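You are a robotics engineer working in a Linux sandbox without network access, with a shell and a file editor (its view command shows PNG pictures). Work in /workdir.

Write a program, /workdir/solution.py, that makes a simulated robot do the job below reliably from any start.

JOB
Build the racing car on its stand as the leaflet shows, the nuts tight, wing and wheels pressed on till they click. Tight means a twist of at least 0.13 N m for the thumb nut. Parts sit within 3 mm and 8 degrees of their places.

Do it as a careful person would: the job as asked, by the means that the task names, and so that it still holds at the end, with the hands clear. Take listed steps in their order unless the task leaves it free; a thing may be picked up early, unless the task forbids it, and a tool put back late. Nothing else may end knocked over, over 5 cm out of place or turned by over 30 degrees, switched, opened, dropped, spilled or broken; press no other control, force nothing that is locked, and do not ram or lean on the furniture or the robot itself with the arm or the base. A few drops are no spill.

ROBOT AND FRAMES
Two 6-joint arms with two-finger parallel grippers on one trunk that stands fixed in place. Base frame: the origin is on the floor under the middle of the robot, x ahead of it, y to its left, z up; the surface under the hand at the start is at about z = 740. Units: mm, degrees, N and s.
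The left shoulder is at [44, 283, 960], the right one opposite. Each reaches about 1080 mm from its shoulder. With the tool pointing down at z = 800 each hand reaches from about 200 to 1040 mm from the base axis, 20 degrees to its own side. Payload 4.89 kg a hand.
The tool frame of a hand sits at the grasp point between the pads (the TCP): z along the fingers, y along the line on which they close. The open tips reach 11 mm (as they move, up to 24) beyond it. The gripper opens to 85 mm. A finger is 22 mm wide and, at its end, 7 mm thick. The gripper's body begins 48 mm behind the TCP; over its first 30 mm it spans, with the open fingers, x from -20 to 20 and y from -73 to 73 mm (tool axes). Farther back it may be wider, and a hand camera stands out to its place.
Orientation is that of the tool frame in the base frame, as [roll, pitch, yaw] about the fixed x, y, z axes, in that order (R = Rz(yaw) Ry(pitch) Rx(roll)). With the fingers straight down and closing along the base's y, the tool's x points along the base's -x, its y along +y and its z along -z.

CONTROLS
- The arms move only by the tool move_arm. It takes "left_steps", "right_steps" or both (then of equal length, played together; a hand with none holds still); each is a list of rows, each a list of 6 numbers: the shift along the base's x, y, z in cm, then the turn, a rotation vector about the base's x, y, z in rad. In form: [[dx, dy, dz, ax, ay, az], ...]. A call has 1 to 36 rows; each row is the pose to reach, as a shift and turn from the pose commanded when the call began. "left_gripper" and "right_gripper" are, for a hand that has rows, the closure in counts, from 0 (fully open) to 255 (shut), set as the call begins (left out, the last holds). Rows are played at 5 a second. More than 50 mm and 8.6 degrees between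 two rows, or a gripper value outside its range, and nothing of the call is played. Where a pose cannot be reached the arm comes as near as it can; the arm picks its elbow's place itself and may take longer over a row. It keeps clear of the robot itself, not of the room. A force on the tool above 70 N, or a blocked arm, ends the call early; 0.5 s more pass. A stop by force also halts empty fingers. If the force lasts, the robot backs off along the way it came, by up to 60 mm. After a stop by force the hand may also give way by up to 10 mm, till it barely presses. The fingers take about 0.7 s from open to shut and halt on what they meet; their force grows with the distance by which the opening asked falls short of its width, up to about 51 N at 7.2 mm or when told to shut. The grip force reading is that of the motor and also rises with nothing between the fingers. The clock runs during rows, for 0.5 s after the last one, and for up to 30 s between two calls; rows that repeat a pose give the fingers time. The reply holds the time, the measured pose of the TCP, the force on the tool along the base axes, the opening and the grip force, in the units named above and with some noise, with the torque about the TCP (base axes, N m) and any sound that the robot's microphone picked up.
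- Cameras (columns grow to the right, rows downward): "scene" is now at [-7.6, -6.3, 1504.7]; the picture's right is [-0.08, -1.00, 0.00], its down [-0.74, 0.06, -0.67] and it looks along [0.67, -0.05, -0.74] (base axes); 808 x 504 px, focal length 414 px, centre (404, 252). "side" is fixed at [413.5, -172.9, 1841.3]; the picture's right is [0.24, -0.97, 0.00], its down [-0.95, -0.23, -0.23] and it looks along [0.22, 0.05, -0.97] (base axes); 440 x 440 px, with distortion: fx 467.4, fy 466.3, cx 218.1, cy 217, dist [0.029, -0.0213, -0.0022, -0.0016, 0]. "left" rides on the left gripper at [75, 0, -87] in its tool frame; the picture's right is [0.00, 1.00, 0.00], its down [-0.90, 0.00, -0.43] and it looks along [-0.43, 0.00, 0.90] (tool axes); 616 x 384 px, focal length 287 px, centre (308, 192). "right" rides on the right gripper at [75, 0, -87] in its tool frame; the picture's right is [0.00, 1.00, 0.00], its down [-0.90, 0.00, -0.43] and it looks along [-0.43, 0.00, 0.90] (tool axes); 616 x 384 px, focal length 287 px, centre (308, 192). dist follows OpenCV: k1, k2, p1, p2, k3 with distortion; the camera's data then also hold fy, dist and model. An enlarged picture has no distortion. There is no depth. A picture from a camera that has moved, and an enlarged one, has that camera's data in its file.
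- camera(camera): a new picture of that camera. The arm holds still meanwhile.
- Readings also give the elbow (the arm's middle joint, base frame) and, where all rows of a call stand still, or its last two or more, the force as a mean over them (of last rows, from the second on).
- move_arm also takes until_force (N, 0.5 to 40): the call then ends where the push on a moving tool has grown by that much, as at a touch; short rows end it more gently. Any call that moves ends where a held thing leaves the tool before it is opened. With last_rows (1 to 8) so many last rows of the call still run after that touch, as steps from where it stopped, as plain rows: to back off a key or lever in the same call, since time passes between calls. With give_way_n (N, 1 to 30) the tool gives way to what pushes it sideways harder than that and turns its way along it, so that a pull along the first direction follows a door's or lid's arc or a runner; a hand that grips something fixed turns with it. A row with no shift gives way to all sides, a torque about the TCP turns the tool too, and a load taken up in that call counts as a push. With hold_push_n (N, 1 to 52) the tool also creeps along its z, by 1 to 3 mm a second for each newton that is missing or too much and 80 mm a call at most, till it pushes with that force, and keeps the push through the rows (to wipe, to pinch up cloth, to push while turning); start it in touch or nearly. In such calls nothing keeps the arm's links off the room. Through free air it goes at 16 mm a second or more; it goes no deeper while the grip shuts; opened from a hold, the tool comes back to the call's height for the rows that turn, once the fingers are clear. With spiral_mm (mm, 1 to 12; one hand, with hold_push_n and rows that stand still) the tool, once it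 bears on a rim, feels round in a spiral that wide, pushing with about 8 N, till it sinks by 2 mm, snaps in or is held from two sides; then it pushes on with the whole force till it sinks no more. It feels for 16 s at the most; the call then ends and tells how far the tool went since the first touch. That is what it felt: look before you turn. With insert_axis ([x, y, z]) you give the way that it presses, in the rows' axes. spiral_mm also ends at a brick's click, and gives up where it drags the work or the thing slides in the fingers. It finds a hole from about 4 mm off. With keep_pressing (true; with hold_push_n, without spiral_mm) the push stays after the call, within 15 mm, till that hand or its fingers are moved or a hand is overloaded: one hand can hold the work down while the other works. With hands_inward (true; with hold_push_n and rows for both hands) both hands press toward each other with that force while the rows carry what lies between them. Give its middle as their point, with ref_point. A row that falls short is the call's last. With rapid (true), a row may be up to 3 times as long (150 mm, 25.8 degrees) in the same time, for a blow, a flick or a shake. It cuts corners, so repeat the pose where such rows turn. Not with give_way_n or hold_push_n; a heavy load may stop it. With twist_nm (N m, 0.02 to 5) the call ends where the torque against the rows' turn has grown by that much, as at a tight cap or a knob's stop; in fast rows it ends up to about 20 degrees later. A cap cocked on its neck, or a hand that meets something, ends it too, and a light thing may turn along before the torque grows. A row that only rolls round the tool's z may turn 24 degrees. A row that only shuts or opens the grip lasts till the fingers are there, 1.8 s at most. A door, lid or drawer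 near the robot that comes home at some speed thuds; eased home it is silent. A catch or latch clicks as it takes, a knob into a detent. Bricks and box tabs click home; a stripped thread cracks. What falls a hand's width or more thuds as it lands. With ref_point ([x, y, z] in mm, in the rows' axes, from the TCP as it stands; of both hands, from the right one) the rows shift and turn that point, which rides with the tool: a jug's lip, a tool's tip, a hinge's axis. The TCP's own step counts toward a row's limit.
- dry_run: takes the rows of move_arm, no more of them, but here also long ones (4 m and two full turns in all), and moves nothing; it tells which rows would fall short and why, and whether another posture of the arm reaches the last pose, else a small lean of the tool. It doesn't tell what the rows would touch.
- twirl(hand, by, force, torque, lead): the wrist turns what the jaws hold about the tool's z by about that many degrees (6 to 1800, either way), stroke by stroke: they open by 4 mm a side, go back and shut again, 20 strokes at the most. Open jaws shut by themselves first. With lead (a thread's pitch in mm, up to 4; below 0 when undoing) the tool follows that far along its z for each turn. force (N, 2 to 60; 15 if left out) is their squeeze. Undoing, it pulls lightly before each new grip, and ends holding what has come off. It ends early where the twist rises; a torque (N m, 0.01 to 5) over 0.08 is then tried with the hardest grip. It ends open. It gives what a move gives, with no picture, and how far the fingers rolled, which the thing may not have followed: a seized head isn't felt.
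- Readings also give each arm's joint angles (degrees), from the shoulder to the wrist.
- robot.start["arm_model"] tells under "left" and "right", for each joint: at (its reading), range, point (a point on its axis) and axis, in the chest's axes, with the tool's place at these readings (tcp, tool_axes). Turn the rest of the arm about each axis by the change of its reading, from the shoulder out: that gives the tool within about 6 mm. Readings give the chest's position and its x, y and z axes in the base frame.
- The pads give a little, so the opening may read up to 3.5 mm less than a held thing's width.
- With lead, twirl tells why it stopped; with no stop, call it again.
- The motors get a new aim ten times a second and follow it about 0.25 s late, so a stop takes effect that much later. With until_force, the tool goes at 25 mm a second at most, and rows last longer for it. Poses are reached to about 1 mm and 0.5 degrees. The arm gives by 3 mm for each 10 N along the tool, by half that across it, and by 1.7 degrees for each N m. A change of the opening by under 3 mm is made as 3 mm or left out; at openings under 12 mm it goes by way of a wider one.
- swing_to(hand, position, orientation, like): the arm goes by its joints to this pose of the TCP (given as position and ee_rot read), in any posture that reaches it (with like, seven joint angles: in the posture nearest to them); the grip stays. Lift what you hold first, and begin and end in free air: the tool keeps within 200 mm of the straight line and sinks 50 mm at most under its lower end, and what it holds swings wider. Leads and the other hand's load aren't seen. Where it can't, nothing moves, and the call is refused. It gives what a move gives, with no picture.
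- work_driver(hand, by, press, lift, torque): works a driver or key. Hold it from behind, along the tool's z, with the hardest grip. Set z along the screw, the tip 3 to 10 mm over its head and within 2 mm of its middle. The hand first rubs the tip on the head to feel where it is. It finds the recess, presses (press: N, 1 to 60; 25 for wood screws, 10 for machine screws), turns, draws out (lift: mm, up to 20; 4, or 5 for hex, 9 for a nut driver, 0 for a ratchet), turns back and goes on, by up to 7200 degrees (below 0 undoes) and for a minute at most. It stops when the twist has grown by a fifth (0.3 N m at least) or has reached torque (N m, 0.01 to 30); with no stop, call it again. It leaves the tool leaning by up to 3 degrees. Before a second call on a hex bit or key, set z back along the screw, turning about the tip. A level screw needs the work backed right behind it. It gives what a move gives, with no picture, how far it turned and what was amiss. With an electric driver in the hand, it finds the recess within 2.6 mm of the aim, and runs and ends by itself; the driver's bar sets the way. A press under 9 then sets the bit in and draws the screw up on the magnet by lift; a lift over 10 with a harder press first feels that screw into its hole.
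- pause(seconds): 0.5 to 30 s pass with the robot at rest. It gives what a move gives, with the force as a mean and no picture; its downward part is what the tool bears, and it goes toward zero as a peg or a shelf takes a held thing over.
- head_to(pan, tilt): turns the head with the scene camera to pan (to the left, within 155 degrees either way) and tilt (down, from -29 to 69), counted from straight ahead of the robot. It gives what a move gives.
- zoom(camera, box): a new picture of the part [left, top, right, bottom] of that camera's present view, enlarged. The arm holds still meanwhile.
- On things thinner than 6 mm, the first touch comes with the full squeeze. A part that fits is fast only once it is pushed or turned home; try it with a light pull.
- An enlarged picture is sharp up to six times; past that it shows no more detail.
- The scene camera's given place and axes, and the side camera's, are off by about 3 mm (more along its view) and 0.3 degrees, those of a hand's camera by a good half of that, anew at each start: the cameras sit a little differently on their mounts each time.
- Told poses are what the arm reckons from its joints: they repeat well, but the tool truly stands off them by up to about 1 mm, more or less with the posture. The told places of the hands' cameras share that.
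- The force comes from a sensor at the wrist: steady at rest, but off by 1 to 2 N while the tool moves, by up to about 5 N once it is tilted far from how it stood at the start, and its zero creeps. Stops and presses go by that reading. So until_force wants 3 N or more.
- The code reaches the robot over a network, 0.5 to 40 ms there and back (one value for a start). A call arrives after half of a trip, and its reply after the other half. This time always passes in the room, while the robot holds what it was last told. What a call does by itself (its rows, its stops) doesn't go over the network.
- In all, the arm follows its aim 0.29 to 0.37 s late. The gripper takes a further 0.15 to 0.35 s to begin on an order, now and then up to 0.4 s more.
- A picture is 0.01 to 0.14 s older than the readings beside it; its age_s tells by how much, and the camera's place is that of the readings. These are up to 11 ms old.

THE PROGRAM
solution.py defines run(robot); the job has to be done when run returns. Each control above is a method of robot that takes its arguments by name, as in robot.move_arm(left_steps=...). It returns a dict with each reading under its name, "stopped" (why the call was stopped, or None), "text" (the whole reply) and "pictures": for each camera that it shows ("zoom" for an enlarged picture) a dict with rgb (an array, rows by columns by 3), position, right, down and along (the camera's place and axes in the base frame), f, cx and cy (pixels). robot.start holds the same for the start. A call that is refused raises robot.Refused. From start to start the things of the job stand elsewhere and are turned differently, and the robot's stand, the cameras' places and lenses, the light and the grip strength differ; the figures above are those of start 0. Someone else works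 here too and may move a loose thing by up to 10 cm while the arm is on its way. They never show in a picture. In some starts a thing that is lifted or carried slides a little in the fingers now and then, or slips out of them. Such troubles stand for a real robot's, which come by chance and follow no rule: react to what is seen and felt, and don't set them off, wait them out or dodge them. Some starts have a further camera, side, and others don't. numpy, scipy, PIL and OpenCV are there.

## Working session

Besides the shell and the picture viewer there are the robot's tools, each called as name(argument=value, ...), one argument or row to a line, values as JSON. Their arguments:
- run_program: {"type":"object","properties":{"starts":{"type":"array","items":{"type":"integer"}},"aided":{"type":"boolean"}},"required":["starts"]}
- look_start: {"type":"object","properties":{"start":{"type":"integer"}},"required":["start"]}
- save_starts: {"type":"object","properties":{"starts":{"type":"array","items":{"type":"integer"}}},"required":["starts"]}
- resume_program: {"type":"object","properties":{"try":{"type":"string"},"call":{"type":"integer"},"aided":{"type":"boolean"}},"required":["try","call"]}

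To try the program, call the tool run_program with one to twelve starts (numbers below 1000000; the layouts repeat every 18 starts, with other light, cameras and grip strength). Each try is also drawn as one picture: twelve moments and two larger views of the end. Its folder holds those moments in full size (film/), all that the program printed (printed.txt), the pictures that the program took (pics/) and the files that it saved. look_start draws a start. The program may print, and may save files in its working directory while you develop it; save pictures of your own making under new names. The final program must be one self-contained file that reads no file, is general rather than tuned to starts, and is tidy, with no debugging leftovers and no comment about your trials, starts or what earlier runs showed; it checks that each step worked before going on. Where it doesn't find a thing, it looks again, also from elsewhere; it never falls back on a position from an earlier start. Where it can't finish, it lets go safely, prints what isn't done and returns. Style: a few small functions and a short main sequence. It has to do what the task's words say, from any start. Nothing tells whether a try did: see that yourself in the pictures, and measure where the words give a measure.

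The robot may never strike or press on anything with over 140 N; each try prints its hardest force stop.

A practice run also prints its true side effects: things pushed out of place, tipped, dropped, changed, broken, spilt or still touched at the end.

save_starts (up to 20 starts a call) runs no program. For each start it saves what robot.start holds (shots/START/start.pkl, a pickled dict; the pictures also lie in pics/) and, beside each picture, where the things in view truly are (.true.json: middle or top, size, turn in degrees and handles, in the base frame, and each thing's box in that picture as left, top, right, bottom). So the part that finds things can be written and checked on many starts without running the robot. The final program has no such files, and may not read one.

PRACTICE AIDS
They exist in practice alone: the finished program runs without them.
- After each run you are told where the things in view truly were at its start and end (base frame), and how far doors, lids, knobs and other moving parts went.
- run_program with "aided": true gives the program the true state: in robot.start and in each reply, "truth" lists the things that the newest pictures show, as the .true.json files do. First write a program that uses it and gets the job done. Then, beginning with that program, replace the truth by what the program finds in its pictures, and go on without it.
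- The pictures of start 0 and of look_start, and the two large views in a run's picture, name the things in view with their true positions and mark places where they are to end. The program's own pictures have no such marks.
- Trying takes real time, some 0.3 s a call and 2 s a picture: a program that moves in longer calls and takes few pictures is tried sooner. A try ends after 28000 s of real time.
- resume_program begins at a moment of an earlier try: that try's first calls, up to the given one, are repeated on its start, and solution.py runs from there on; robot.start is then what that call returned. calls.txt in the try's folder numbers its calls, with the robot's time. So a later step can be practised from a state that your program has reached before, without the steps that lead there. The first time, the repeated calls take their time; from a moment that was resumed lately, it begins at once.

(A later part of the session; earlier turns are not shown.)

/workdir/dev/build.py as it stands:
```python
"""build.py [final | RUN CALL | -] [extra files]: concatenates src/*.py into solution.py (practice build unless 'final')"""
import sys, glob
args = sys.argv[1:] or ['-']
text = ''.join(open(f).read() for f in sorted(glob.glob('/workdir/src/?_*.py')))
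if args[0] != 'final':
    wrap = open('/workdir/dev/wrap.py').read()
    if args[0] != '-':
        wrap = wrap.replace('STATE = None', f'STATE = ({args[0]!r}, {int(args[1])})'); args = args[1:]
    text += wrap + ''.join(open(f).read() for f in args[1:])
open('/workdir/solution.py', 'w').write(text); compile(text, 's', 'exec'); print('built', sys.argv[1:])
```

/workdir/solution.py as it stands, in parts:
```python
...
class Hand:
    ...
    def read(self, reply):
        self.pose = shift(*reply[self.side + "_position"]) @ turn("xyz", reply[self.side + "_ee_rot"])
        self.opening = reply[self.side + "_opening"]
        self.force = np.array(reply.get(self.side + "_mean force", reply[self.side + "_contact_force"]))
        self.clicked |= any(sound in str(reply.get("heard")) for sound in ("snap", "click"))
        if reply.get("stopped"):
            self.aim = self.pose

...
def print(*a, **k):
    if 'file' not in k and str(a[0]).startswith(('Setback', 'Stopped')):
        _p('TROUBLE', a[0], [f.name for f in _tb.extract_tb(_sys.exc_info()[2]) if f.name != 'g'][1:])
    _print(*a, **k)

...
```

```bash
cd /workdir && cat src/f_bench*
```

```text
# ---------------------------------------------------------------- the bench and the ways over it

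class Bench:
    """All that is known of the work place."""

    def __init__(self, robot):
        self.robot, self.head = robot, Camera(robot, "scene")
        self.hands = Hand(robot, "left"), Hand(robot, "right")
        self.eye = None                     # the pose of the head's camera
        self.car = self.stand = None        # the chassis, and its pose when it is in its place
        self.fixtures = []                  # models and poses of what stays where it is
        self.loose, self.refuted = [], []   # parts on the table; sightings that were wrong
        self.fitted = []                    # kinds and seats of the parts on the car
        self.handled = set()                # the kinds of which a part may have tumbled
        self.tried = []                     # kinds and hands of the attempts that have gone wrong
        self.failed = []                    # poses of a tool that were not reached, or at which a grasp has failed
        self.lenience = 0.0                 # by how much a sighting may fall short, once a search has found nothing

    def other(self, hand):
        return self.hands[hand is self.hands[0]]

    def place(self, kind, seat):
        return (self.stand if kind is chassis else self.car.pose) @ seat

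    def leave(self, thing):
        """Notes that a thing has left a hand; it has to be looked at again before it is taken."""
        thing.sure = False
        if thing is not self.car:
            self.loose.append(thing)

    def misplaced(self, slack, angle):
        """Whether the car has slid along its stand by more than the slack, or has left its bed between the cheeks."""
        along, *across = (inverse(self.stand) @ self.car.pose)[:3, 3]
        # It has some play to turn there.
        spin = np.degrees(gap(self.stand, self.car.pose)[1]) * (1, 1, 0.65)
        return abs(along) > slack or np.linalg.norm(across) > 2 or np.linalg.norm(spin) > angle

    def strapped(self):
        """Whether the car can be lifted by its strap."""
        return [kind for kind, _ in self.fitted].count(nut) == nut.count

    def occupied(self, seat):
        return any(apart(seat, taken)[0] < 1 for _, taken in self.fitted)

    def shapes(self, without=None):
        """The models and poses of everything but the hands, what they hold, and one thing."""
        held = [without, *(hand.load for hand in self.hands)]
        things = [thing for thing in (self.car, *self.loose) if thing and thing not in held]
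        return (self.fixtures + [(thing.kind.model, thing.pose) for thing in things]
                + [shape for thing in self.loose for shape in thing.holder()]
                + [(kind.model, self.car.pose @ seat) for kind, seat in self.fitted])

    def blockers(self, without=None):
        """What may hide a thing from a camera."""
        shapes = [shape for shape in self.shapes(without) if shape[0] not in (RACK, BLOCK)]
        return shapes + [shape for hand in self.hands for shape in hand.shapes()]

    def obstacles(self, hand, without=None):
        """What a hand must keep clear of. The other hand counts if it is at work; otherwise it makes room."""
        other = self.other(hand)
        busy = other.load or other.way_out is not None
        return self.shapes(without) + ([*other.shapes(), (BULK, other.pose)] if busy else [])

    def missing(self, kind):
        known = [thing.kind for thing in (*self.loose, *(hand.load for hand in self.hands)) if thing]
        return kind.count - (known + [fitted for fitted, _ in self.fitted]).count(kind)


def moving_shapes(tool, opening, carried=None):
    """The models and poses of a hand; `carried` is the model of its load and the tool's pose in that model's frame."""
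    load = [(carried[0], tool @ inverse(carried[1]))] if carried else []
    return [(gripper(round(opening)), tool), (BULK, tool), *load]


def free(hand, tool, opening, obstacles, margin, carried=None):
    """Whether a hand can be at a pose."""
    joints, moving = posture(hand.sign, tool), moving_shapes(tool, opening, carried)
    if joints is None or joints[0][:, 2].min() < TABLE + 75:
        return False
    if min(apply(pose, model.corners)[:, 2].min() for model, pose in moving[:2]) < TABLE + 1.2:
        return False
    for model, pose in obstacles:
        if any(collide(*shape, model, pose, margin) for shape in moving):
            return False
        if model.reach > 55 and model.distance(apply(inverse(pose), joints[0])).min() < 62:
            return False
    return True


def free_line(hand, start, goal, opening, obstacles, margin, carried=None):
    poses = straight(hand.sign, start, goal, 10 + 2 * margin)
    return poses is not None and all(free(hand, pose, opening, obstacles, margin, carried) for pose in poses)


def strain(hand, tool):
    """How awkward a pose is for an arm; upright, near and with the wrist in mid range is easiest."""
    joints = posture(hand.sign, tool) if tool[2, 2] < -0.45 else None
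    stretch = np.linalg.norm(joints[0][2, :2] - (60, 420 * hand.sign)) if joints else 0
    if stretch < 230:
        return np.inf
    return np.degrees(np.arccos(min(-tool[2, 2], 1))) + 0.03 * abs(joints[1]) + 0.03 * stretch


def route(bench, hand, goal, opening):
    """Poses that lead up, across and down to the goal, clear of everything."""
    carried = (hand.load.kind.model, hand.hold) if hand.load else None
    width = hand.opening if hand.load else opening
    # A part that has just fallen cannot be where the hand is.
    guessed = next((thing for thing in bench.loose if not thing.sure and collide(
        thing.kind.model, thing.pose, gripper(round(width)), hand.aim, 2)), None)
    obstacles = bench.obstacles(hand, guessed)

    def raised(tool, height):
        lowest = min(apply(pose, model.corners)[:, 2].min() for model, pose in moving_shapes(tool, 0, carried))
        poses = (shift(z=share * max(0, TABLE + height - lowest)) @ tool for share in (1, 0.75, 0.5, 0.25))
        return next((pose for pose in poses if posture(hand.sign, pose)), tool)

    near, far = ([shift(x, y * hand.sign) @ pose for x, y in ((-20, 150), (-20, -150), (-200, 0))]
                 for pose in (hand.aim, goal))
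    detours = [], *zip(far), [shift(520, 150 * hand.sign, TABLE + 330) @ DOWN], *product(near, far)
    for detour, height in product(detours, (70, 105, 140, 180, 230, 300)):
        corners = [hand.aim, *(raised(pose, height) for pose in (hand.aim, *detour, goal)), goal]
        legs = list(zip(corners, corners[1:], [1, *[12] * (len(detour) + 1), 1]))
        legs = [leg for leg in legs if max(apart(*leg[:2])) > 0.01]
        if all(free_line(hand, start, end, width, obstacles, margin, carried) for start, end, margin in legs):
            return [pose for start, end, _ in legs for pose in straight(hand.sign, start, end, 45) + [end]] or [goal]
    raise Trouble(f"the {hand.side} arm finds no free way")


def park(bench, hand):
    """Takes an idle hand out of the other's way and out of the head's view."""
    home = shift(400, 520 * hand.sign, TABLE + 360) @ DOWN
    if not hand.load and hand.way_out is None and apart(hand.aim, home)[0] > 20:
        hand.follow(route(bench, hand, home, hand.opening))


def travel(bench, hand, goal, opening=None):
    park(bench, bench.other(hand))
    hand.draw_back()
    if opening is not None and opening < hand.opening - 3:
        hand.grip(opening)
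    bench.failed.append(goal)
    hand.follow(route(bench, hand, goal, max(hand.opening, opening or 0)), opening)
    bench.failed.pop()


@dataclass
class Grasp:
    """A way to take a thing and to put it down again."""
    hand: Hand
    hold: np.ndarray        # the tool's pose in the thing's frame
    width: float
    tool: np.ndarray        # the tool's pose as it grips
    way_out: np.ndarray     # its pose before and after that
    goal: np.ndarray        # the thing's pose at the end


def way_out(hand, tool, opening, obstacles, carried=None):
    """A free pose that lies a straight move away from a pose among things, or None."""
    level = unit(tool[:3, 2] * (-1, -1, 0))
    for way in (UP, -tool[:3, 2], level + 0.12 * UP)[:1 if tool[2, 2] < -0.99 else 3]:
        goal = shift(*55 * way) @ tool
        if strain(hand, goal) < np.inf and free_line(hand, tool, goal, opening, obstacles, 1.5, carried):
            return goal
    return None


def outward(kind, pose, distance):
    """The pose of a part that stands this far out of its place."""
    return pose @ shift(*-distance * np.array(kind.inward))


def suits_seat(kind, hold):
    """Whether a part can be fitted in this hold.

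    No finger may lie across its way, a nut must turn with the wrist, the wing must not hide the car, and the hand with
    a wheel must not lean over the car, where the other one is needed.
    """
    return not (abs(hold[:3, 1] @ kind.inward) > 0.5 or kind is nut and np.abs(hold[:2, 2:]).max() > 0.01
                or kind is wing and (hold @ CAMERA)[0, 3] > 30 or kind is wheel and hold[1, 2] < -0.3)


def arrival(hand, kind, hold, width, goal, obstacles, seated):
    """The goal, turned as suits the arm, if a part so held can be brought there and let go; otherwise None."""
    for pose in sorted((goal @ twin for twin in kind.twins), key=lambda pose: strain(hand, pose @ hold)):
        end, hover = pose @ hold, shift(z=30) @ pose @ hold
        if strain(hand, end) == np.inf or seated and not suits_seat(kind, hold):
            break
        if seated:
            end = outward(kind, pose, 0 if kind.snaps else kind.short) @ hold
            hover = outward(kind, pose, kind.travel + 12) @ hold
        if (abs(end[2, 1]) < 0.55 and free(hand, end, width + 4, obstacles, 1.4)
                and way_out(hand, end, width + 4, obstacles) is not None
                and free_line(hand, hover, shift(z=30) @ hover, width, obstacles, 1.5, (kind.model, hold))):
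            return pose
    return None


def grips_on(bench, thing, hands, indices):
    """The ways to put holds on a thing, the easiest first: the cost, the hand, the hold's index and the tool's pose."""
    kind, options = thing.kind, []
    for hand, index, twin in product(hands, indices, kind.twins):
        hold, _, poorness = kind.holds[index]
        tool = thing.pose @ twin @ hold
        failures = bench.tried.count((kind, hand)) + 3 * sum(
            np.linalg.norm(tool - other) < 5 and abs(tool[:3, 1] @ other[:3, 1]) > 0.9 for other in bench.failed)
        options.append((poorness + strain(hand, tool) + 25 * failures, hand, index, tool))
    return sorted((option for option in options if option[0] < np.inf), key=lambda option: option[0])


def untouched(thing, shapes):
    """The shapes without the pieces that a thing stands in or leans against, off which it lifts freely."""
    for model, pose in shapes:
        if not collide(thing.kind.model, thing.pose, model, pose, 2):
            yield model, pose
        elif len(model.bodies) > 1:
            yield from untouched(thing, [(piece, pose) for piece in model.pieces])


def departure(hand, thing, index, tool, obstacles):
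    """The way out with a thing from a pose at which it is gripped, or None if there is no room to take it so."""
    model, (hold, width, _) = thing.kind.model, thing.kind.holds[index]
    if not (free(hand, tool, width + 8, obstacles, 2) and free(hand, tool, width, [], 0)):
        return None
    leave = way_out(hand, tool, width + 8, list(untouched(thing, obstacles)), (model, hold))
    # The empty fingers come in by the same way, past the thing itself.
    return leave if leave is not None and free_line(hand, tool, leave, width + 8, [(model, thing.pose)], 0) else None


def plan_grasp(bench, thing, goals, hands, seated=False):
    """The easiest grasp with which a thing gets to the first of the goals that can be had, or None."""
    kind, options = thing.kind, grips_on(bench, thing, hands, range(len(thing.kind.holds)))
    obstacles = {hand: bench.obstacles(hand, thing) for hand in hands}

    @cache
    def exit_pose(rank):
        _, hand, index, tool = options[rank]
        return departure(hand, thing, index, tool, obstacles[hand])

    for wish in goals:
        best, least, endings = None, np.inf, {}
        for rank, (cost, hand, index, tool) in enumerate(options):
            hold, width, _ = kind.holds[index]
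            if cost + 20 >= least or not seated and exit_pose(rank) is None:
                continue
            if (hand, index) not in endings:
                endings[hand, index] = arrival(hand, kind, hold, width, wish, obstacles[hand], seated)
            goal = endings[hand, index]
            if goal is not None and cost + strain(hand, goal @ hold) < least and exit_pose(rank) is not None:
                best, least = Grasp(hand, hold, width, tool, exit_pose(rank), goal), cost + strain(hand, goal @ hold)
        if best:
            return best
    return None


def offers(bench, thing, hand, point, wanted):
    """Different grasps with which a hand leans to its own side and shows a thing at a point for the wanted hold."""
    kind, obstacles, offered = thing.kind, bench.shapes(thing), []
    for _, _, index, tool in grips_on(bench, thing, [hand], range(len(kind.holds))):
        hold, width, _ = kind.holds[index]
        if any(np.less(apart(tool, earlier), (6, 20)).all() for earlier in offered):
            continue
        if (exit_pose := departure(hand, thing, index, tool, obstacles)) is not None:
            offered.append(tool)
            for lean in (45, 60):
                ways = [turn("zx", (roll, -lean * hand.sign)) @ DOWN @ inverse(hold) for roll in range(0, 360, 15)]
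                way = min(ways, key=lambda way: min((way @ twin @ wanted)[2, 2] for twin in kind.twins))
                goal = shift(*point - apply(way, kind.model.middle)) @ way
                if strain(hand, goal @ hold) < np.inf and free(hand, goal @ hold, width, obstacles, 12):
                    yield Grasp(hand, hold, width, tool, exit_pose, goal)


def plan_handover(bench, thing, goal, hand, point):
    """The grasps with which the other hand takes a tumbled thing and this one takes it over for its seat, or None."""
    kind, obstacles = thing.kind, bench.shapes(thing)
    endings = {index: pose for index, (hold, width, poorness) in enumerate(kind.holds)
               if poorness < 23 and (pose := arrival(hand, kind, hold, width, goal, obstacles, True)) is not None}
    if not endings:
        return None
    best = min(endings, key=lambda index: kind.holds[index][2] + strain(hand, endings[index] @ kind.holds[index][0]))
    for first in islice(offers(bench, thing, bench.other(hand), point, kind.holds[best][0]), 30):
        offered = first.goal @ first.hold
        giver = moving_shapes(offered, first.width + 8)
        for _, _, index, tool in grips_on(bench, Thing(kind, first.goal), [hand], endings):
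            hold, width, _ = kind.holds[index]
            if not free(hand, tool, width + 8, giver, 4):
                continue
            way_in = way_out(hand, tool, width + 8, [*obstacles, *giver, (kind.model, first.goal)])
            taker = moving_shapes(tool, width, (kind.model, inverse(first.goal) @ tool))
            if way_in is not None and way_out(first.hand, offered, first.width + 4, taker) is not None:
                return first, Grasp(hand, hold, width, tool, way_in, endings[index])
    return None


def plan_drag(bench, thing):
    """A hand, poses for its shut fingers on the way to a thing and just over it, and a shift into the open; or None."""
    model, shapes = thing.kind.model, bench.shapes(thing)

    def room(move, margins):
        return sum(not any(collide(model, move @ thing.pose, *shape, margin) for shape in shapes) for margin in margins)

    moves = [shift(*apply(turn("z", yaw), (45, 0, 0))) for yaw in range(0, 360, 20)]
    moves = [move for move in moves if all(room(shift(*share * move[:3, 3]), [-2]) for share in (0.1, 0.3, 0.6))]
    moves = sorted(moves, key=lambda move: -room(move, range(0, 60, 4)))[:4]
    for lean, move, yaw, roll in product((0, 20, 40, 55), moves, range(0, 360, 30), range(0, 360, 90)):
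        tool = shift(*thing.middle) @ turn("zyz", (roll, lean, yaw)) @ DOWN @ shift(z=-tip(0))
        hand = min(bench.hands, key=lambda hand: strain(hand, tool))
        while collide(gripper(0), tool, model, thing.pose, 3):
            tool = shift(z=1) @ tool
        if strain(hand, tool) < np.inf and free_line(hand, shift(z=-3) @ tool, move @ tool, 0, shapes, 2):
            ways = [way_out(hand, pose, 0, shapes) for pose in (tool, move @ tool)]
            if all(way is not None for way in ways):
                return hand, ways[0], tool, move
    return None


def viewpoint(bench, thing, earlier=()):
    """The hand and the pose of its tool from which a thing shows best, well to the side of the earlier views."""
    model, options = thing.kind.model, []
    points, shapes = apply(thing.pose, model.points[::len(model.points) // 40 + 1]), bench.shapes(thing)
    hands = [hand for hand in bench.hands if not hand.load and hand.way_out is None]
    for yaw, lean in product(range(0, 360, 30), (10, -5, -20, -35)):
        tool = turn("yz", (lean, yaw)) @ DOWN
        along = (tool @ CAMERA)[:3, 2]
        eye = thing.middle - along * (190 + model.reach)
        tool = shift(*eye - (tool @ CAMERA)[:3, 3]) @ tool
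        hidden = np.any([shape.hides(apply(inverse(pose), eye), apply(inverse(pose), points)) for shape, pose in shapes
                         if shape not in (RACK, BLOCK)], axis=0)
        # Which way round a thing lies is told by its top, or by either face of a wheel.
        facing = abs(along @ thing.pose[:3, 1]) if thing.kind is wheel else max(-along @ thing.pose[:3, 2], 0)
        same = any(view.pose[:3, 2] @ along > 0.85 for view in earlier)
        barred = any(apart(tool, other)[0] < 80 for other in bench.failed)
        cost = 150 * (hidden.mean() + max(0, 0.45 - facing) + same + barred)
        options += [(cost + strain(hand, tool) + 0.05 * apart(hand.aim, tool)[1] + 0.02 * apart(hand.aim, tool)[0],
                     hand, tool) for hand in hands]
    for cost, hand, tool in sorted(options, key=lambda option: option[0]):
        if cost < np.inf and free_line(hand, shift(z=40) @ tool, tool, WIDEST, bench.obstacles(hand), 12):
            with suppress(Trouble):
                route(bench, hand, tool, WIDEST)
                return hand, tool
    raise Trouble(f"no hand can get a look at the {thing.kind.name}")
```

```bash
cd /workdir && python3 dev/build.py final && awk 'length>120' solution.py | head; python3 -m pyflakes solution.py 2>&1 | head; cp solution.py final_v3.py; python3 - <<'E'
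import ast,re
s=open('/workdir/solution.py').read(); t=ast.parse(s)
names=set()
for n in ast.walk(t):
    if isinstance(n,(ast.FunctionDef,ast.ClassDef)): names.add(n.name)
for n in t.body:
    if isinstance(n,ast.Assign):
        for x in ast.walk(n):
            if isinstance(x,ast.Name) and isinstance(x.ctx,ast.Store): names.add(x.id)
    if isinstance(n,(ast.Import,ast.ImportFrom)):
        for a in n.names: names.add((a.asname or a.name).split('.')[0])
print([n for n in names if len(re.findall(r'\b'+n+r'\b',s))<2])
E
head -30 solution.py
```

```text
built ['final']
python3.13: No module named pyflakes
[]
"""Builds the racing car on its stand, step by step as its leaflet shows.

Poses are 4x4 matrices; units are mm, degrees and N. Every thing is modelled as a few convex solids. The same
models serve to find things by colour, to measure their poses by their edges, and to keep the hands clear of them.
"""
from contextlib import suppress
from dataclasses import dataclass
from functools import cache, cached_property
from itertools import chain, islice, product

import cv2
import numpy as np
from scipy.spatial.transform import Rotation


# ---------------------------------------------------------------- poses and solids

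def shift(x=0.0, y=0.0, z=0.0):
    pose = np.eye(4)
    pose[:3, 3] = x, y, z
    return pose


def turn(axes, angles):
    pose = np.eye(4)
    pose[:3, :3] = Rotation.from_euler(axes, angles, degrees=True).as_matrix()
    return pose


def nudge(step):
```

run_program(
  starts=[147,148,149,150,159,160],
)

```text
start 147: the program ran to its end; ended at 1174 s after 535 calls; force stops 0; side effects: none; picture: runs/077_start147/film.png
truly, at the start (base frame, mm): car battery middle [405.0, 239.0, 751.0], turned -55.0 degrees; finned controller middle [432.0, -115.0, 751.0], turned 6.0 degrees; small receiver middle [406.0, -174.0, 749.0], turned -49.0 degrees; steering servo middle [513.0, -191.0, 757.0], turned 45.0 degrees; car motor middle [835.0, -271.0, 753.0], turned 161.0 degrees; battery strap middle [570.0, 78.0, 747.0], turned 80.0 degrees; front bumper middle [676.0, -146.0, 748.0], turned -119.0 degrees; aerial tube middle [563.0, -297.0, 808.0], turned -114.0 degrees; racing wheel middle [518.0, 214.0, 776.0], turned 2.0 degrees; racing wheel middle [521.0, 146.0, 776.0], turned -178.0 degrees; racing wheel middle [602.0, 217.0, 776.0], turned 2.0 degrees; racing wheel middle [605.0, 149.0, 776.0], turned -178.0 degrees; thumb nut middle [462.0, 60.0, 746.0], turned 9.0 degrees; thumb nut middle [585.0, -196.0, 746.0], turned 23.0 degrees; rear wing middle [715.0, -273.0, 750.0], turned -61.0 degrees; propeller duct middle [665.0, -442.0, 754.0], turned -90.0 degrees
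truly, at the end (base frame, mm): car battery middle [605.0, -16.0, 794.0], turned -89.0 degrees; finned controller middle [647.0, -65.0, 794.0], turned -89.0 degrees; small receiver middle [607.0, -65.0, 792.0], turned -90.0 degrees; steering servo middle [560.0, -65.0, 800.0], turned -89.0 degrees; car motor middle [689.0, -39.0, 798.0], turned 90.0 degrees; battery strap middle [605.0, -16.0, 812.0], turned 91.0 degrees; front bumper middle [491.0, -41.0, 791.0], turned -89.0 degrees; aerial tube middle [688.0, -76.0, 843.0], turned -96.0 degrees; racing wheel middle [518.0, 28.0, 796.0], turned 1.0 degrees; racing wheel middle [720.0, -107.0, 796.0], turned -179.0 degrees; racing wheel middle [718.0, 30.0, 796.0], turned 175.0 degrees; racing wheel middle [520.0, -110.0, 796.0], turned 1.0 degrees; thumb nut middle [545.0, -17.0, 815.0], turned -1.0 degrees; thumb nut middle [663.0, -15.0, 815.0], turned 38.0 degrees; rear wing middle [749.0, -38.0, 840.0], turned -89.0 degrees; brown mailer right front ear middle [448.0, 599.0, 741.0], turned to -0.0 degrees (shut 90.0, open 0.0)
truly, parts that move: brown mailer right front ear turns from 90 (shut) to 0 (open) degrees: -0 at the start, -0 to -0 on the way, -0 at the end
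Setback: the wing is no longer where it was.
The car is built.

start 148: the program ran to its end; ended at 2029 s after 1025 calls; force stops 0; side effects: none; picture: runs/077_start148/film.png
truly, at the start (base frame, mm): car battery middle [867.0, 178.0, 751.0], turned 83.0 degrees; finned controller middle [781.0, -102.0, 751.0], turned -162.0 degrees; steering servo middle [652.0, -87.0, 757.0], turned -113.0 degrees; car motor middle [732.0, -82.0, 753.0], turned -97.0 degrees; battery strap middle [684.0, 187.0, 747.0], turned 114.0 degrees; front bumper middle [534.0, 150.0, 748.0], turned -33.0 degrees; aerial tube middle [755.0, -222.0, 808.0], turned -128.0 degrees; racing wheel middle [658.0, 347.0, 776.0], turned 0.0 degrees; racing wheel middle [657.0, 279.0, 776.0], turned 180.0 degrees; racing wheel middle [742.0, 347.0, 776.0], turned 0.0 degrees; racing wheel middle [741.0, 279.0, 776.0], turned 180.0 degrees; thumb nut middle [823.0, -236.0, 746.0], turned -101.0 degrees; thumb nut middle [474.0, -216.0, 746.0], turned 57.0 degrees; rear wing middle [904.0, -32.0, 750.0], turned -95.0 degrees; aerial block middle [755.0, -222.0, 751.0], turned -128.0 degrees; propeller duct middle [695.0, -342.0, 754.0], turned -90.0 degrees
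truly, at the end (base frame, mm): car battery middle [752.0, 84.0, 794.0], turned 90.0 degrees; finned controller middle [793.0, 35.0, 794.0], turned -90.0 degrees; small receiver middle [753.0, 35.0, 792.0], turned -90.0 degrees; steering servo middle [706.0, 35.0, 800.0], turned -90.0 degrees; car motor middle [835.0, 60.0, 798.0], turned -91.0 degrees; battery strap middle [752.0, 84.0, 812.0], turned 90.0 degrees; front bumper middle [637.0, 61.0, 791.0], turned -90.0 degrees; aerial tube middle [835.0, 22.0, 843.0], turned -113.0 degrees; racing wheel middle [866.0, 128.0, 796.0], turned 0.0 degrees; racing wheel middle [665.0, -8.0, 796.0], turned 180.0 degrees; racing wheel middle [666.0, 129.0, 796.0], turned 0.0 degrees; racing wheel middle [865.0, -9.0, 796.0], turned 180.0 degrees; thumb nut middle [811.0, 84.0, 815.0], turned -105.0 degrees; thumb nut middle [693.0, 84.0, 815.0], turned 62.0 degrees; rear wing middle [896.0, 59.0, 840.0], turned -90.0 degrees; brown mailer right front ear middle [598.0, 699.0, 741.0], turned to -0.0 degrees (shut 90.0, open 0.0)
truly, parts that move: brown mailer right front ear turns from 90 (shut) to 0 (open) degrees: -0 at the start, -0 to -0 on the way, -0 at the end
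Setback: the motor slipped out of the fingers.
Setback: the wheel does not click home.
Setback: the car stands askew.
The car is built.

start 149: the program ran to its end; ended at 1692 s after 867 calls; force stops 0; side effects: none; picture: runs/077_start149/film.png
truly, at the start (base frame, mm): car battery middle [838.0, 287.0, 751.0], turned 166.0 degrees; finned controller middle [618.0, -190.0, 751.0], turned -141.0 degrees; small receiver middle [474.0, -239.0, 749.0], turned -66.0 degrees; steering servo middle [551.0, -292.0, 757.0], turned 96.0 degrees; car motor middle [617.0, -126.0, 753.0], turned 138.0 degrees; battery strap middle [676.0, 310.0, 747.0], turned -76.0 degrees; front bumper middle [605.0, 80.0, 748.0], turned -177.0 degrees; aerial tube middle [701.0, -280.0, 808.0], turned -94.0 degrees; racing wheel middle [480.0, 274.0, 776.0], turned -17.0 degrees; racing wheel middle [460.0, 209.0, 776.0], turned 163.0 degrees; racing wheel middle [561.0, 249.0, 776.0], turned -17.0 degrees; racing wheel middle [541.0, 184.0, 776.0], turned 163.0 degrees; thumb nut middle [780.0, -47.0, 746.0], turned -168.0 degrees; thumb nut middle [407.0, -107.0, 746.0], turned -42.0 degrees; rear wing middle [701.0, -180.0, 750.0], turned 99.0 degrees; wheel board middle [510.0, 229.0, 746.0], turned -107.0 degrees
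truly, at the end (base frame, mm): car battery middle [653.0, 34.0, 794.0], turned 91.0 degrees; finned controller middle [695.0, -15.0, 794.0], turned -89.0 degrees; small receiver middle [655.0, -15.0, 792.0], turned -89.0 degrees; steering servo middle [609.0, -16.0, 800.0], turned -89.0 degrees; car motor middle [737.0, 11.0, 798.0], turned 91.0 degrees; battery strap middle [653.0, 34.0, 812.0], turned -89.0 degrees; front bumper middle [540.0, 8.0, 791.0], turned 91.0 degrees; aerial tube middle [737.0, -26.0, 843.0], turned -80.0 degrees; racing wheel middle [766.0, 80.0, 796.0], turned -179.0 degrees; racing wheel middle [768.0, -57.0, 796.0], turned -179.0 degrees; racing wheel middle [568.0, -60.0, 796.0], turned -179.0 degrees; racing wheel middle [566.0, 77.0, 796.0], turned -179.0 degrees; thumb nut middle [594.0, 33.0, 815.0], turned -172.0 degrees; thumb nut middle [712.0, 35.0, 815.0], turned -55.0 degrees; rear wing middle [797.0, 12.0, 840.0], turned -89.0 degrees; brown mailer right front ear middle [498.0, 649.0, 741.0], turned to -0.0 degrees (shut 90.0, open 0.0)
truly, parts that move: brown mailer right front ear turns from 90 (shut) to 0 (open) degrees: -0 at the start, -0 to -0 on the way, -0 at the end
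Setback: the strap slipped out of the fingers.
Setback: the wheel slipped out of the fingers.
The car is built.

start 150: the program ran to its end; ended at 1527 s after 724 calls; force stops 0; side effects: none; picture: runs/077_start150/film.png
truly, at the start (base frame, mm): car battery middle [923.0, 290.0, 751.0], turned 144.0 degrees; finned controller middle [518.0, -209.0, 751.0], turned -124.0 degrees; small receiver middle [614.0, -204.0, 749.0], turned 103.0 degrees; steering servo middle [718.0, -152.0, 757.0], turned -115.0 degrees; car motor middle [767.0, 35.0, 753.0], turned 42.0 degrees; battery strap middle [793.0, 219.0, 747.0], turned 150.0 degrees; front bumper middle [613.0, -134.0, 748.0], turned -153.0 degrees; aerial tube middle [782.0, -338.0, 808.0], turned -93.0 degrees; racing wheel middle [531.0, 193.0, 776.0], turned -4.0 degrees; racing wheel middle [527.0, 125.0, 776.0], turned 176.0 degrees; racing wheel middle [615.0, 188.0, 776.0], turned -4.0 degrees; racing wheel middle [611.0, 120.0, 776.0], turned 176.0 degrees; thumb nut middle [671.0, -34.0, 746.0], turned 174.0 degrees; thumb nut middle [999.0, -289.0, 746.0], turned 115.0 degrees; rear wing middle [803.0, -242.0, 750.0], turned 89.0 degrees; wheel board middle [570.0, 157.0, 746.0], turned -94.0 degrees
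truly, at the end (base frame, mm): car battery middle [753.0, -16.0, 794.0], turned 91.0 degrees; finned controller middle [795.0, -65.0, 794.0], turned -89.0 degrees; small receiver middle [755.0, -66.0, 792.0], turned -90.0 degrees; steering servo middle [708.0, -66.0, 800.0], turned -90.0 degrees; car motor middle [837.0, -39.0, 797.0], turned 91.0 degrees; battery strap middle [753.0, -16.0, 812.0], turned 91.0 degrees; front bumper middle [639.0, -41.0, 791.0], turned -89.0 degrees; aerial tube middle [836.0, -76.0, 843.0], turned -74.0 degrees; racing wheel middle [866.0, 30.0, 796.0], turned 1.0 degrees; racing wheel middle [668.0, -110.0, 796.0], turned -179.0 degrees; racing wheel middle [666.0, 27.0, 796.0], turned 1.0 degrees; racing wheel middle [868.0, -107.0, 796.0], turned -179.0 degrees; thumb nut middle [694.0, -17.0, 815.0], turned 159.0 degrees; thumb nut middle [812.0, -15.0, 815.0], turned 108.0 degrees; rear wing middle [897.0, -38.0, 840.0], turned -89.0 degrees; brown mailer right front ear middle [598.0, 599.0, 741.0], turned to -0.0 degrees (shut 90.0, open 0.0)
truly, parts that move: brown mailer right front ear turns from 90 (shut) to 0 (open) degrees: -0 at the start, -0 to -0 on the way, -0 at the end; brown mailer front wall turns from 90 (shut) to 0 (open) degrees: 0 at the start, 0 to 0 on the way, 0 at the end; brown mailer right lid wing turns from 90 (shut) to 0 (open) degrees: 0 at the start, 0 to 0 on the way, 0 at the end
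Setback: the car stands askew.
The car is built.

start 159: the program ran to its end; ended at 1546 s after 731 calls; force stops 0; side effects: none; picture: runs/077_start159/film.png
truly, at the start (base frame, mm): car battery middle [902.0, 234.0, 751.0], turned 74.0 degrees; finned controller middle [674.0, 36.0, 751.0], turned 103.0 degrees; small receiver middle [719.0, -10.0, 749.0], turned -174.0 degrees; steering servo middle [583.0, -233.0, 757.0], turned 151.0 degrees; car motor middle [463.0, -194.0, 753.0], turned -53.0 degrees; battery strap middle [707.0, 137.0, 747.0], turned -161.0 degrees; front bumper middle [557.0, 55.0, 748.0], turned 168.0 degrees; aerial tube middle [526.0, -262.0, 808.0], turned -95.0 degrees; racing wheel middle [457.0, 198.0, 776.0], turned 29.0 degrees; racing wheel middle [491.0, 138.0, 776.0], turned -150.0 degrees; racing wheel middle [530.0, 239.0, 776.0], turned 29.0 degrees; racing wheel middle [564.0, 180.0, 776.0], turned -150.0 degrees; thumb nut middle [712.0, -325.0, 746.0], turned -137.0 degrees; thumb nut middle [660.0, -336.0, 746.0], turned 6.0 degrees; rear wing middle [680.0, -154.0, 750.0], turned -61.0 degrees; mended receiver middle [590.0, 416.0, 752.0], turned -86.0 degrees
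truly, at the end (base frame, mm): car battery middle [604.0, -16.0, 794.0], turned 91.0 degrees; finned controller middle [646.0, -64.0, 794.0], turned 91.0 degrees; small receiver middle [606.0, -65.0, 792.0], turned -89.0 degrees; steering servo middle [559.0, -66.0, 800.0], turned -90.0 degrees; car motor middle [688.0, -39.0, 798.0], turned -90.0 degrees; battery strap middle [603.0, -16.0, 812.0], turned -89.0 degrees; front bumper middle [490.0, -42.0, 791.0], turned 91.0 degrees; aerial tube middle [687.0, -76.0, 843.0], turned -96.0 degrees; racing wheel middle [517.0, 27.0, 796.0], turned 1.0 degrees; racing wheel middle [719.0, -107.0, 796.0], turned -179.0 degrees; racing wheel middle [717.0, 30.0, 796.0], turned 1.0 degrees; racing wheel middle [519.0, -110.0, 796.0], turned -179.0 degrees; thumb nut middle [544.0, -17.0, 815.0], turned -112.0 degrees; thumb nut middle [662.0, -15.0, 815.0], turned 25.0 degrees; rear wing middle [748.0, -38.0, 840.0], turned -89.0 degrees; brown mailer right front ear middle [448.0, 599.0, 741.0], turned to -0.0 degrees (shut 90.0, open 0.0)
truly, parts that move: brown mailer right front ear turns from 90 (shut) to 0 (open) degrees: -0 at the start, -0 to -0 on the way, -0 at the end; brown mailer right inner wall turns from 90 (shut) to 0 (open) degrees: -0 at the start, -0 to -0 on the way, -0 at the end
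The car is built.

start 160: the program ran to its end; ended at 1251 s after 565 calls; force stops 0; side effects: none; picture: runs/077_start160/film.png
truly, at the start (base frame, mm): car battery middle [740.0, 353.0, 751.0], turned 175.0 degrees; finned controller middle [618.0, -51.0, 751.0], turned 114.0 degrees; small receiver middle [508.0, -146.0, 749.0], turned -142.0 degrees; steering servo middle [342.0, -49.0, 757.0], turned 161.0 degrees; car motor middle [386.0, 139.0, 753.0], turned 113.0 degrees; battery strap middle [630.0, 404.0, 747.0], turned 177.0 degrees; front bumper middle [704.0, -182.0, 748.0], turned -61.0 degrees; aerial tube middle [621.0, -143.0, 808.0], turned -102.0 degrees; racing wheel middle [465.0, 323.0, 776.0], turned 3.0 degrees; racing wheel middle [469.0, 255.0, 776.0], turned -177.0 degrees; racing wheel middle [549.0, 327.0, 776.0], turned 3.0 degrees; racing wheel middle [552.0, 260.0, 776.0], turned -177.0 degrees; thumb nut middle [569.0, -183.0, 746.0], turned -28.0 degrees; thumb nut middle [677.0, -23.0, 746.0], turned 110.0 degrees; rear wing middle [696.0, 213.0, 750.0], turned -148.0 degrees; aerial block middle [621.0, -143.0, 751.0], turned -102.0 degrees
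truly, at the end (base frame, mm): car battery middle [603.0, 84.0, 794.0], turned 91.0 degrees; finned controller middle [646.0, 35.0, 794.0], turned 91.0 degrees; small receiver middle [606.0, 35.0, 792.0], turned -89.0 degrees; steering servo middle [559.0, 34.0, 800.0], turned -89.0 degrees; car motor middle [687.0, 61.0, 798.0], turned 91.0 degrees; battery strap middle [603.0, 84.0, 812.0], turned 91.0 degrees; front bumper middle [489.0, 58.0, 791.0], turned 91.0 degrees; aerial tube middle [687.0, 24.0, 843.0], turned -85.0 degrees; racing wheel middle [516.0, 127.0, 796.0], turned 1.0 degrees; racing wheel middle [718.0, -7.0, 796.0], turned -179.0 degrees; racing wheel middle [716.0, 130.0, 796.0], turned 1.0 degrees; racing wheel middle [518.0, -10.0, 796.0], turned -179.0 degrees; thumb nut middle [544.0, 83.0, 815.0], turned -10.0 degrees; thumb nut middle [662.0, 85.0, 815.0], turned 109.0 degrees; rear wing middle [747.0, 62.0, 840.0], turned -89.0 degrees; propeller duct middle [545.0, -458.0, 754.0], turned -90.0 degrees
The car is built.
```

View /workdir/runs/077_start148/film.png

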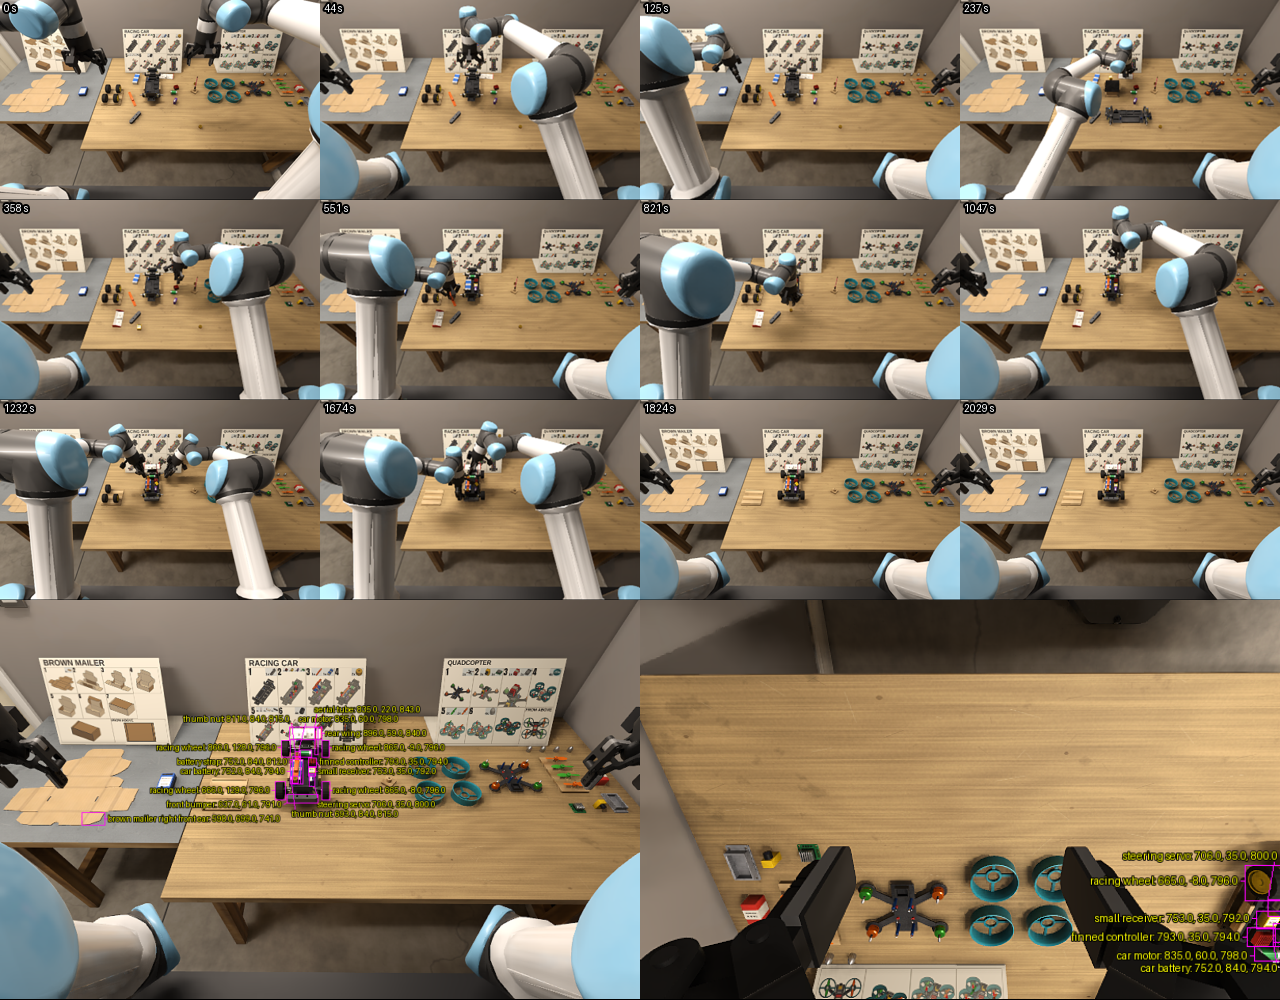

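```bash
cd /workdir; ls runs/077_start148; cat runs/077_start148/printed.txt; head -5 runs/077_start148/calls.txt; wc -l runs/077_start148/calls.txt
```

```text
calls.txt
film
film.png
pics
printed.txt
solution.py
Setback: the motor slipped out of the fingers.
Setback: the wheel does not click home.
Setback: the car stands askew.
The car is built.
1 2.2 s move_arm
2 5.0 s move_arm
3 5.0 s camera
4 11.3 s move_arm
5 12.3 s pause
1025 runs/077_start148/calls.txt
```

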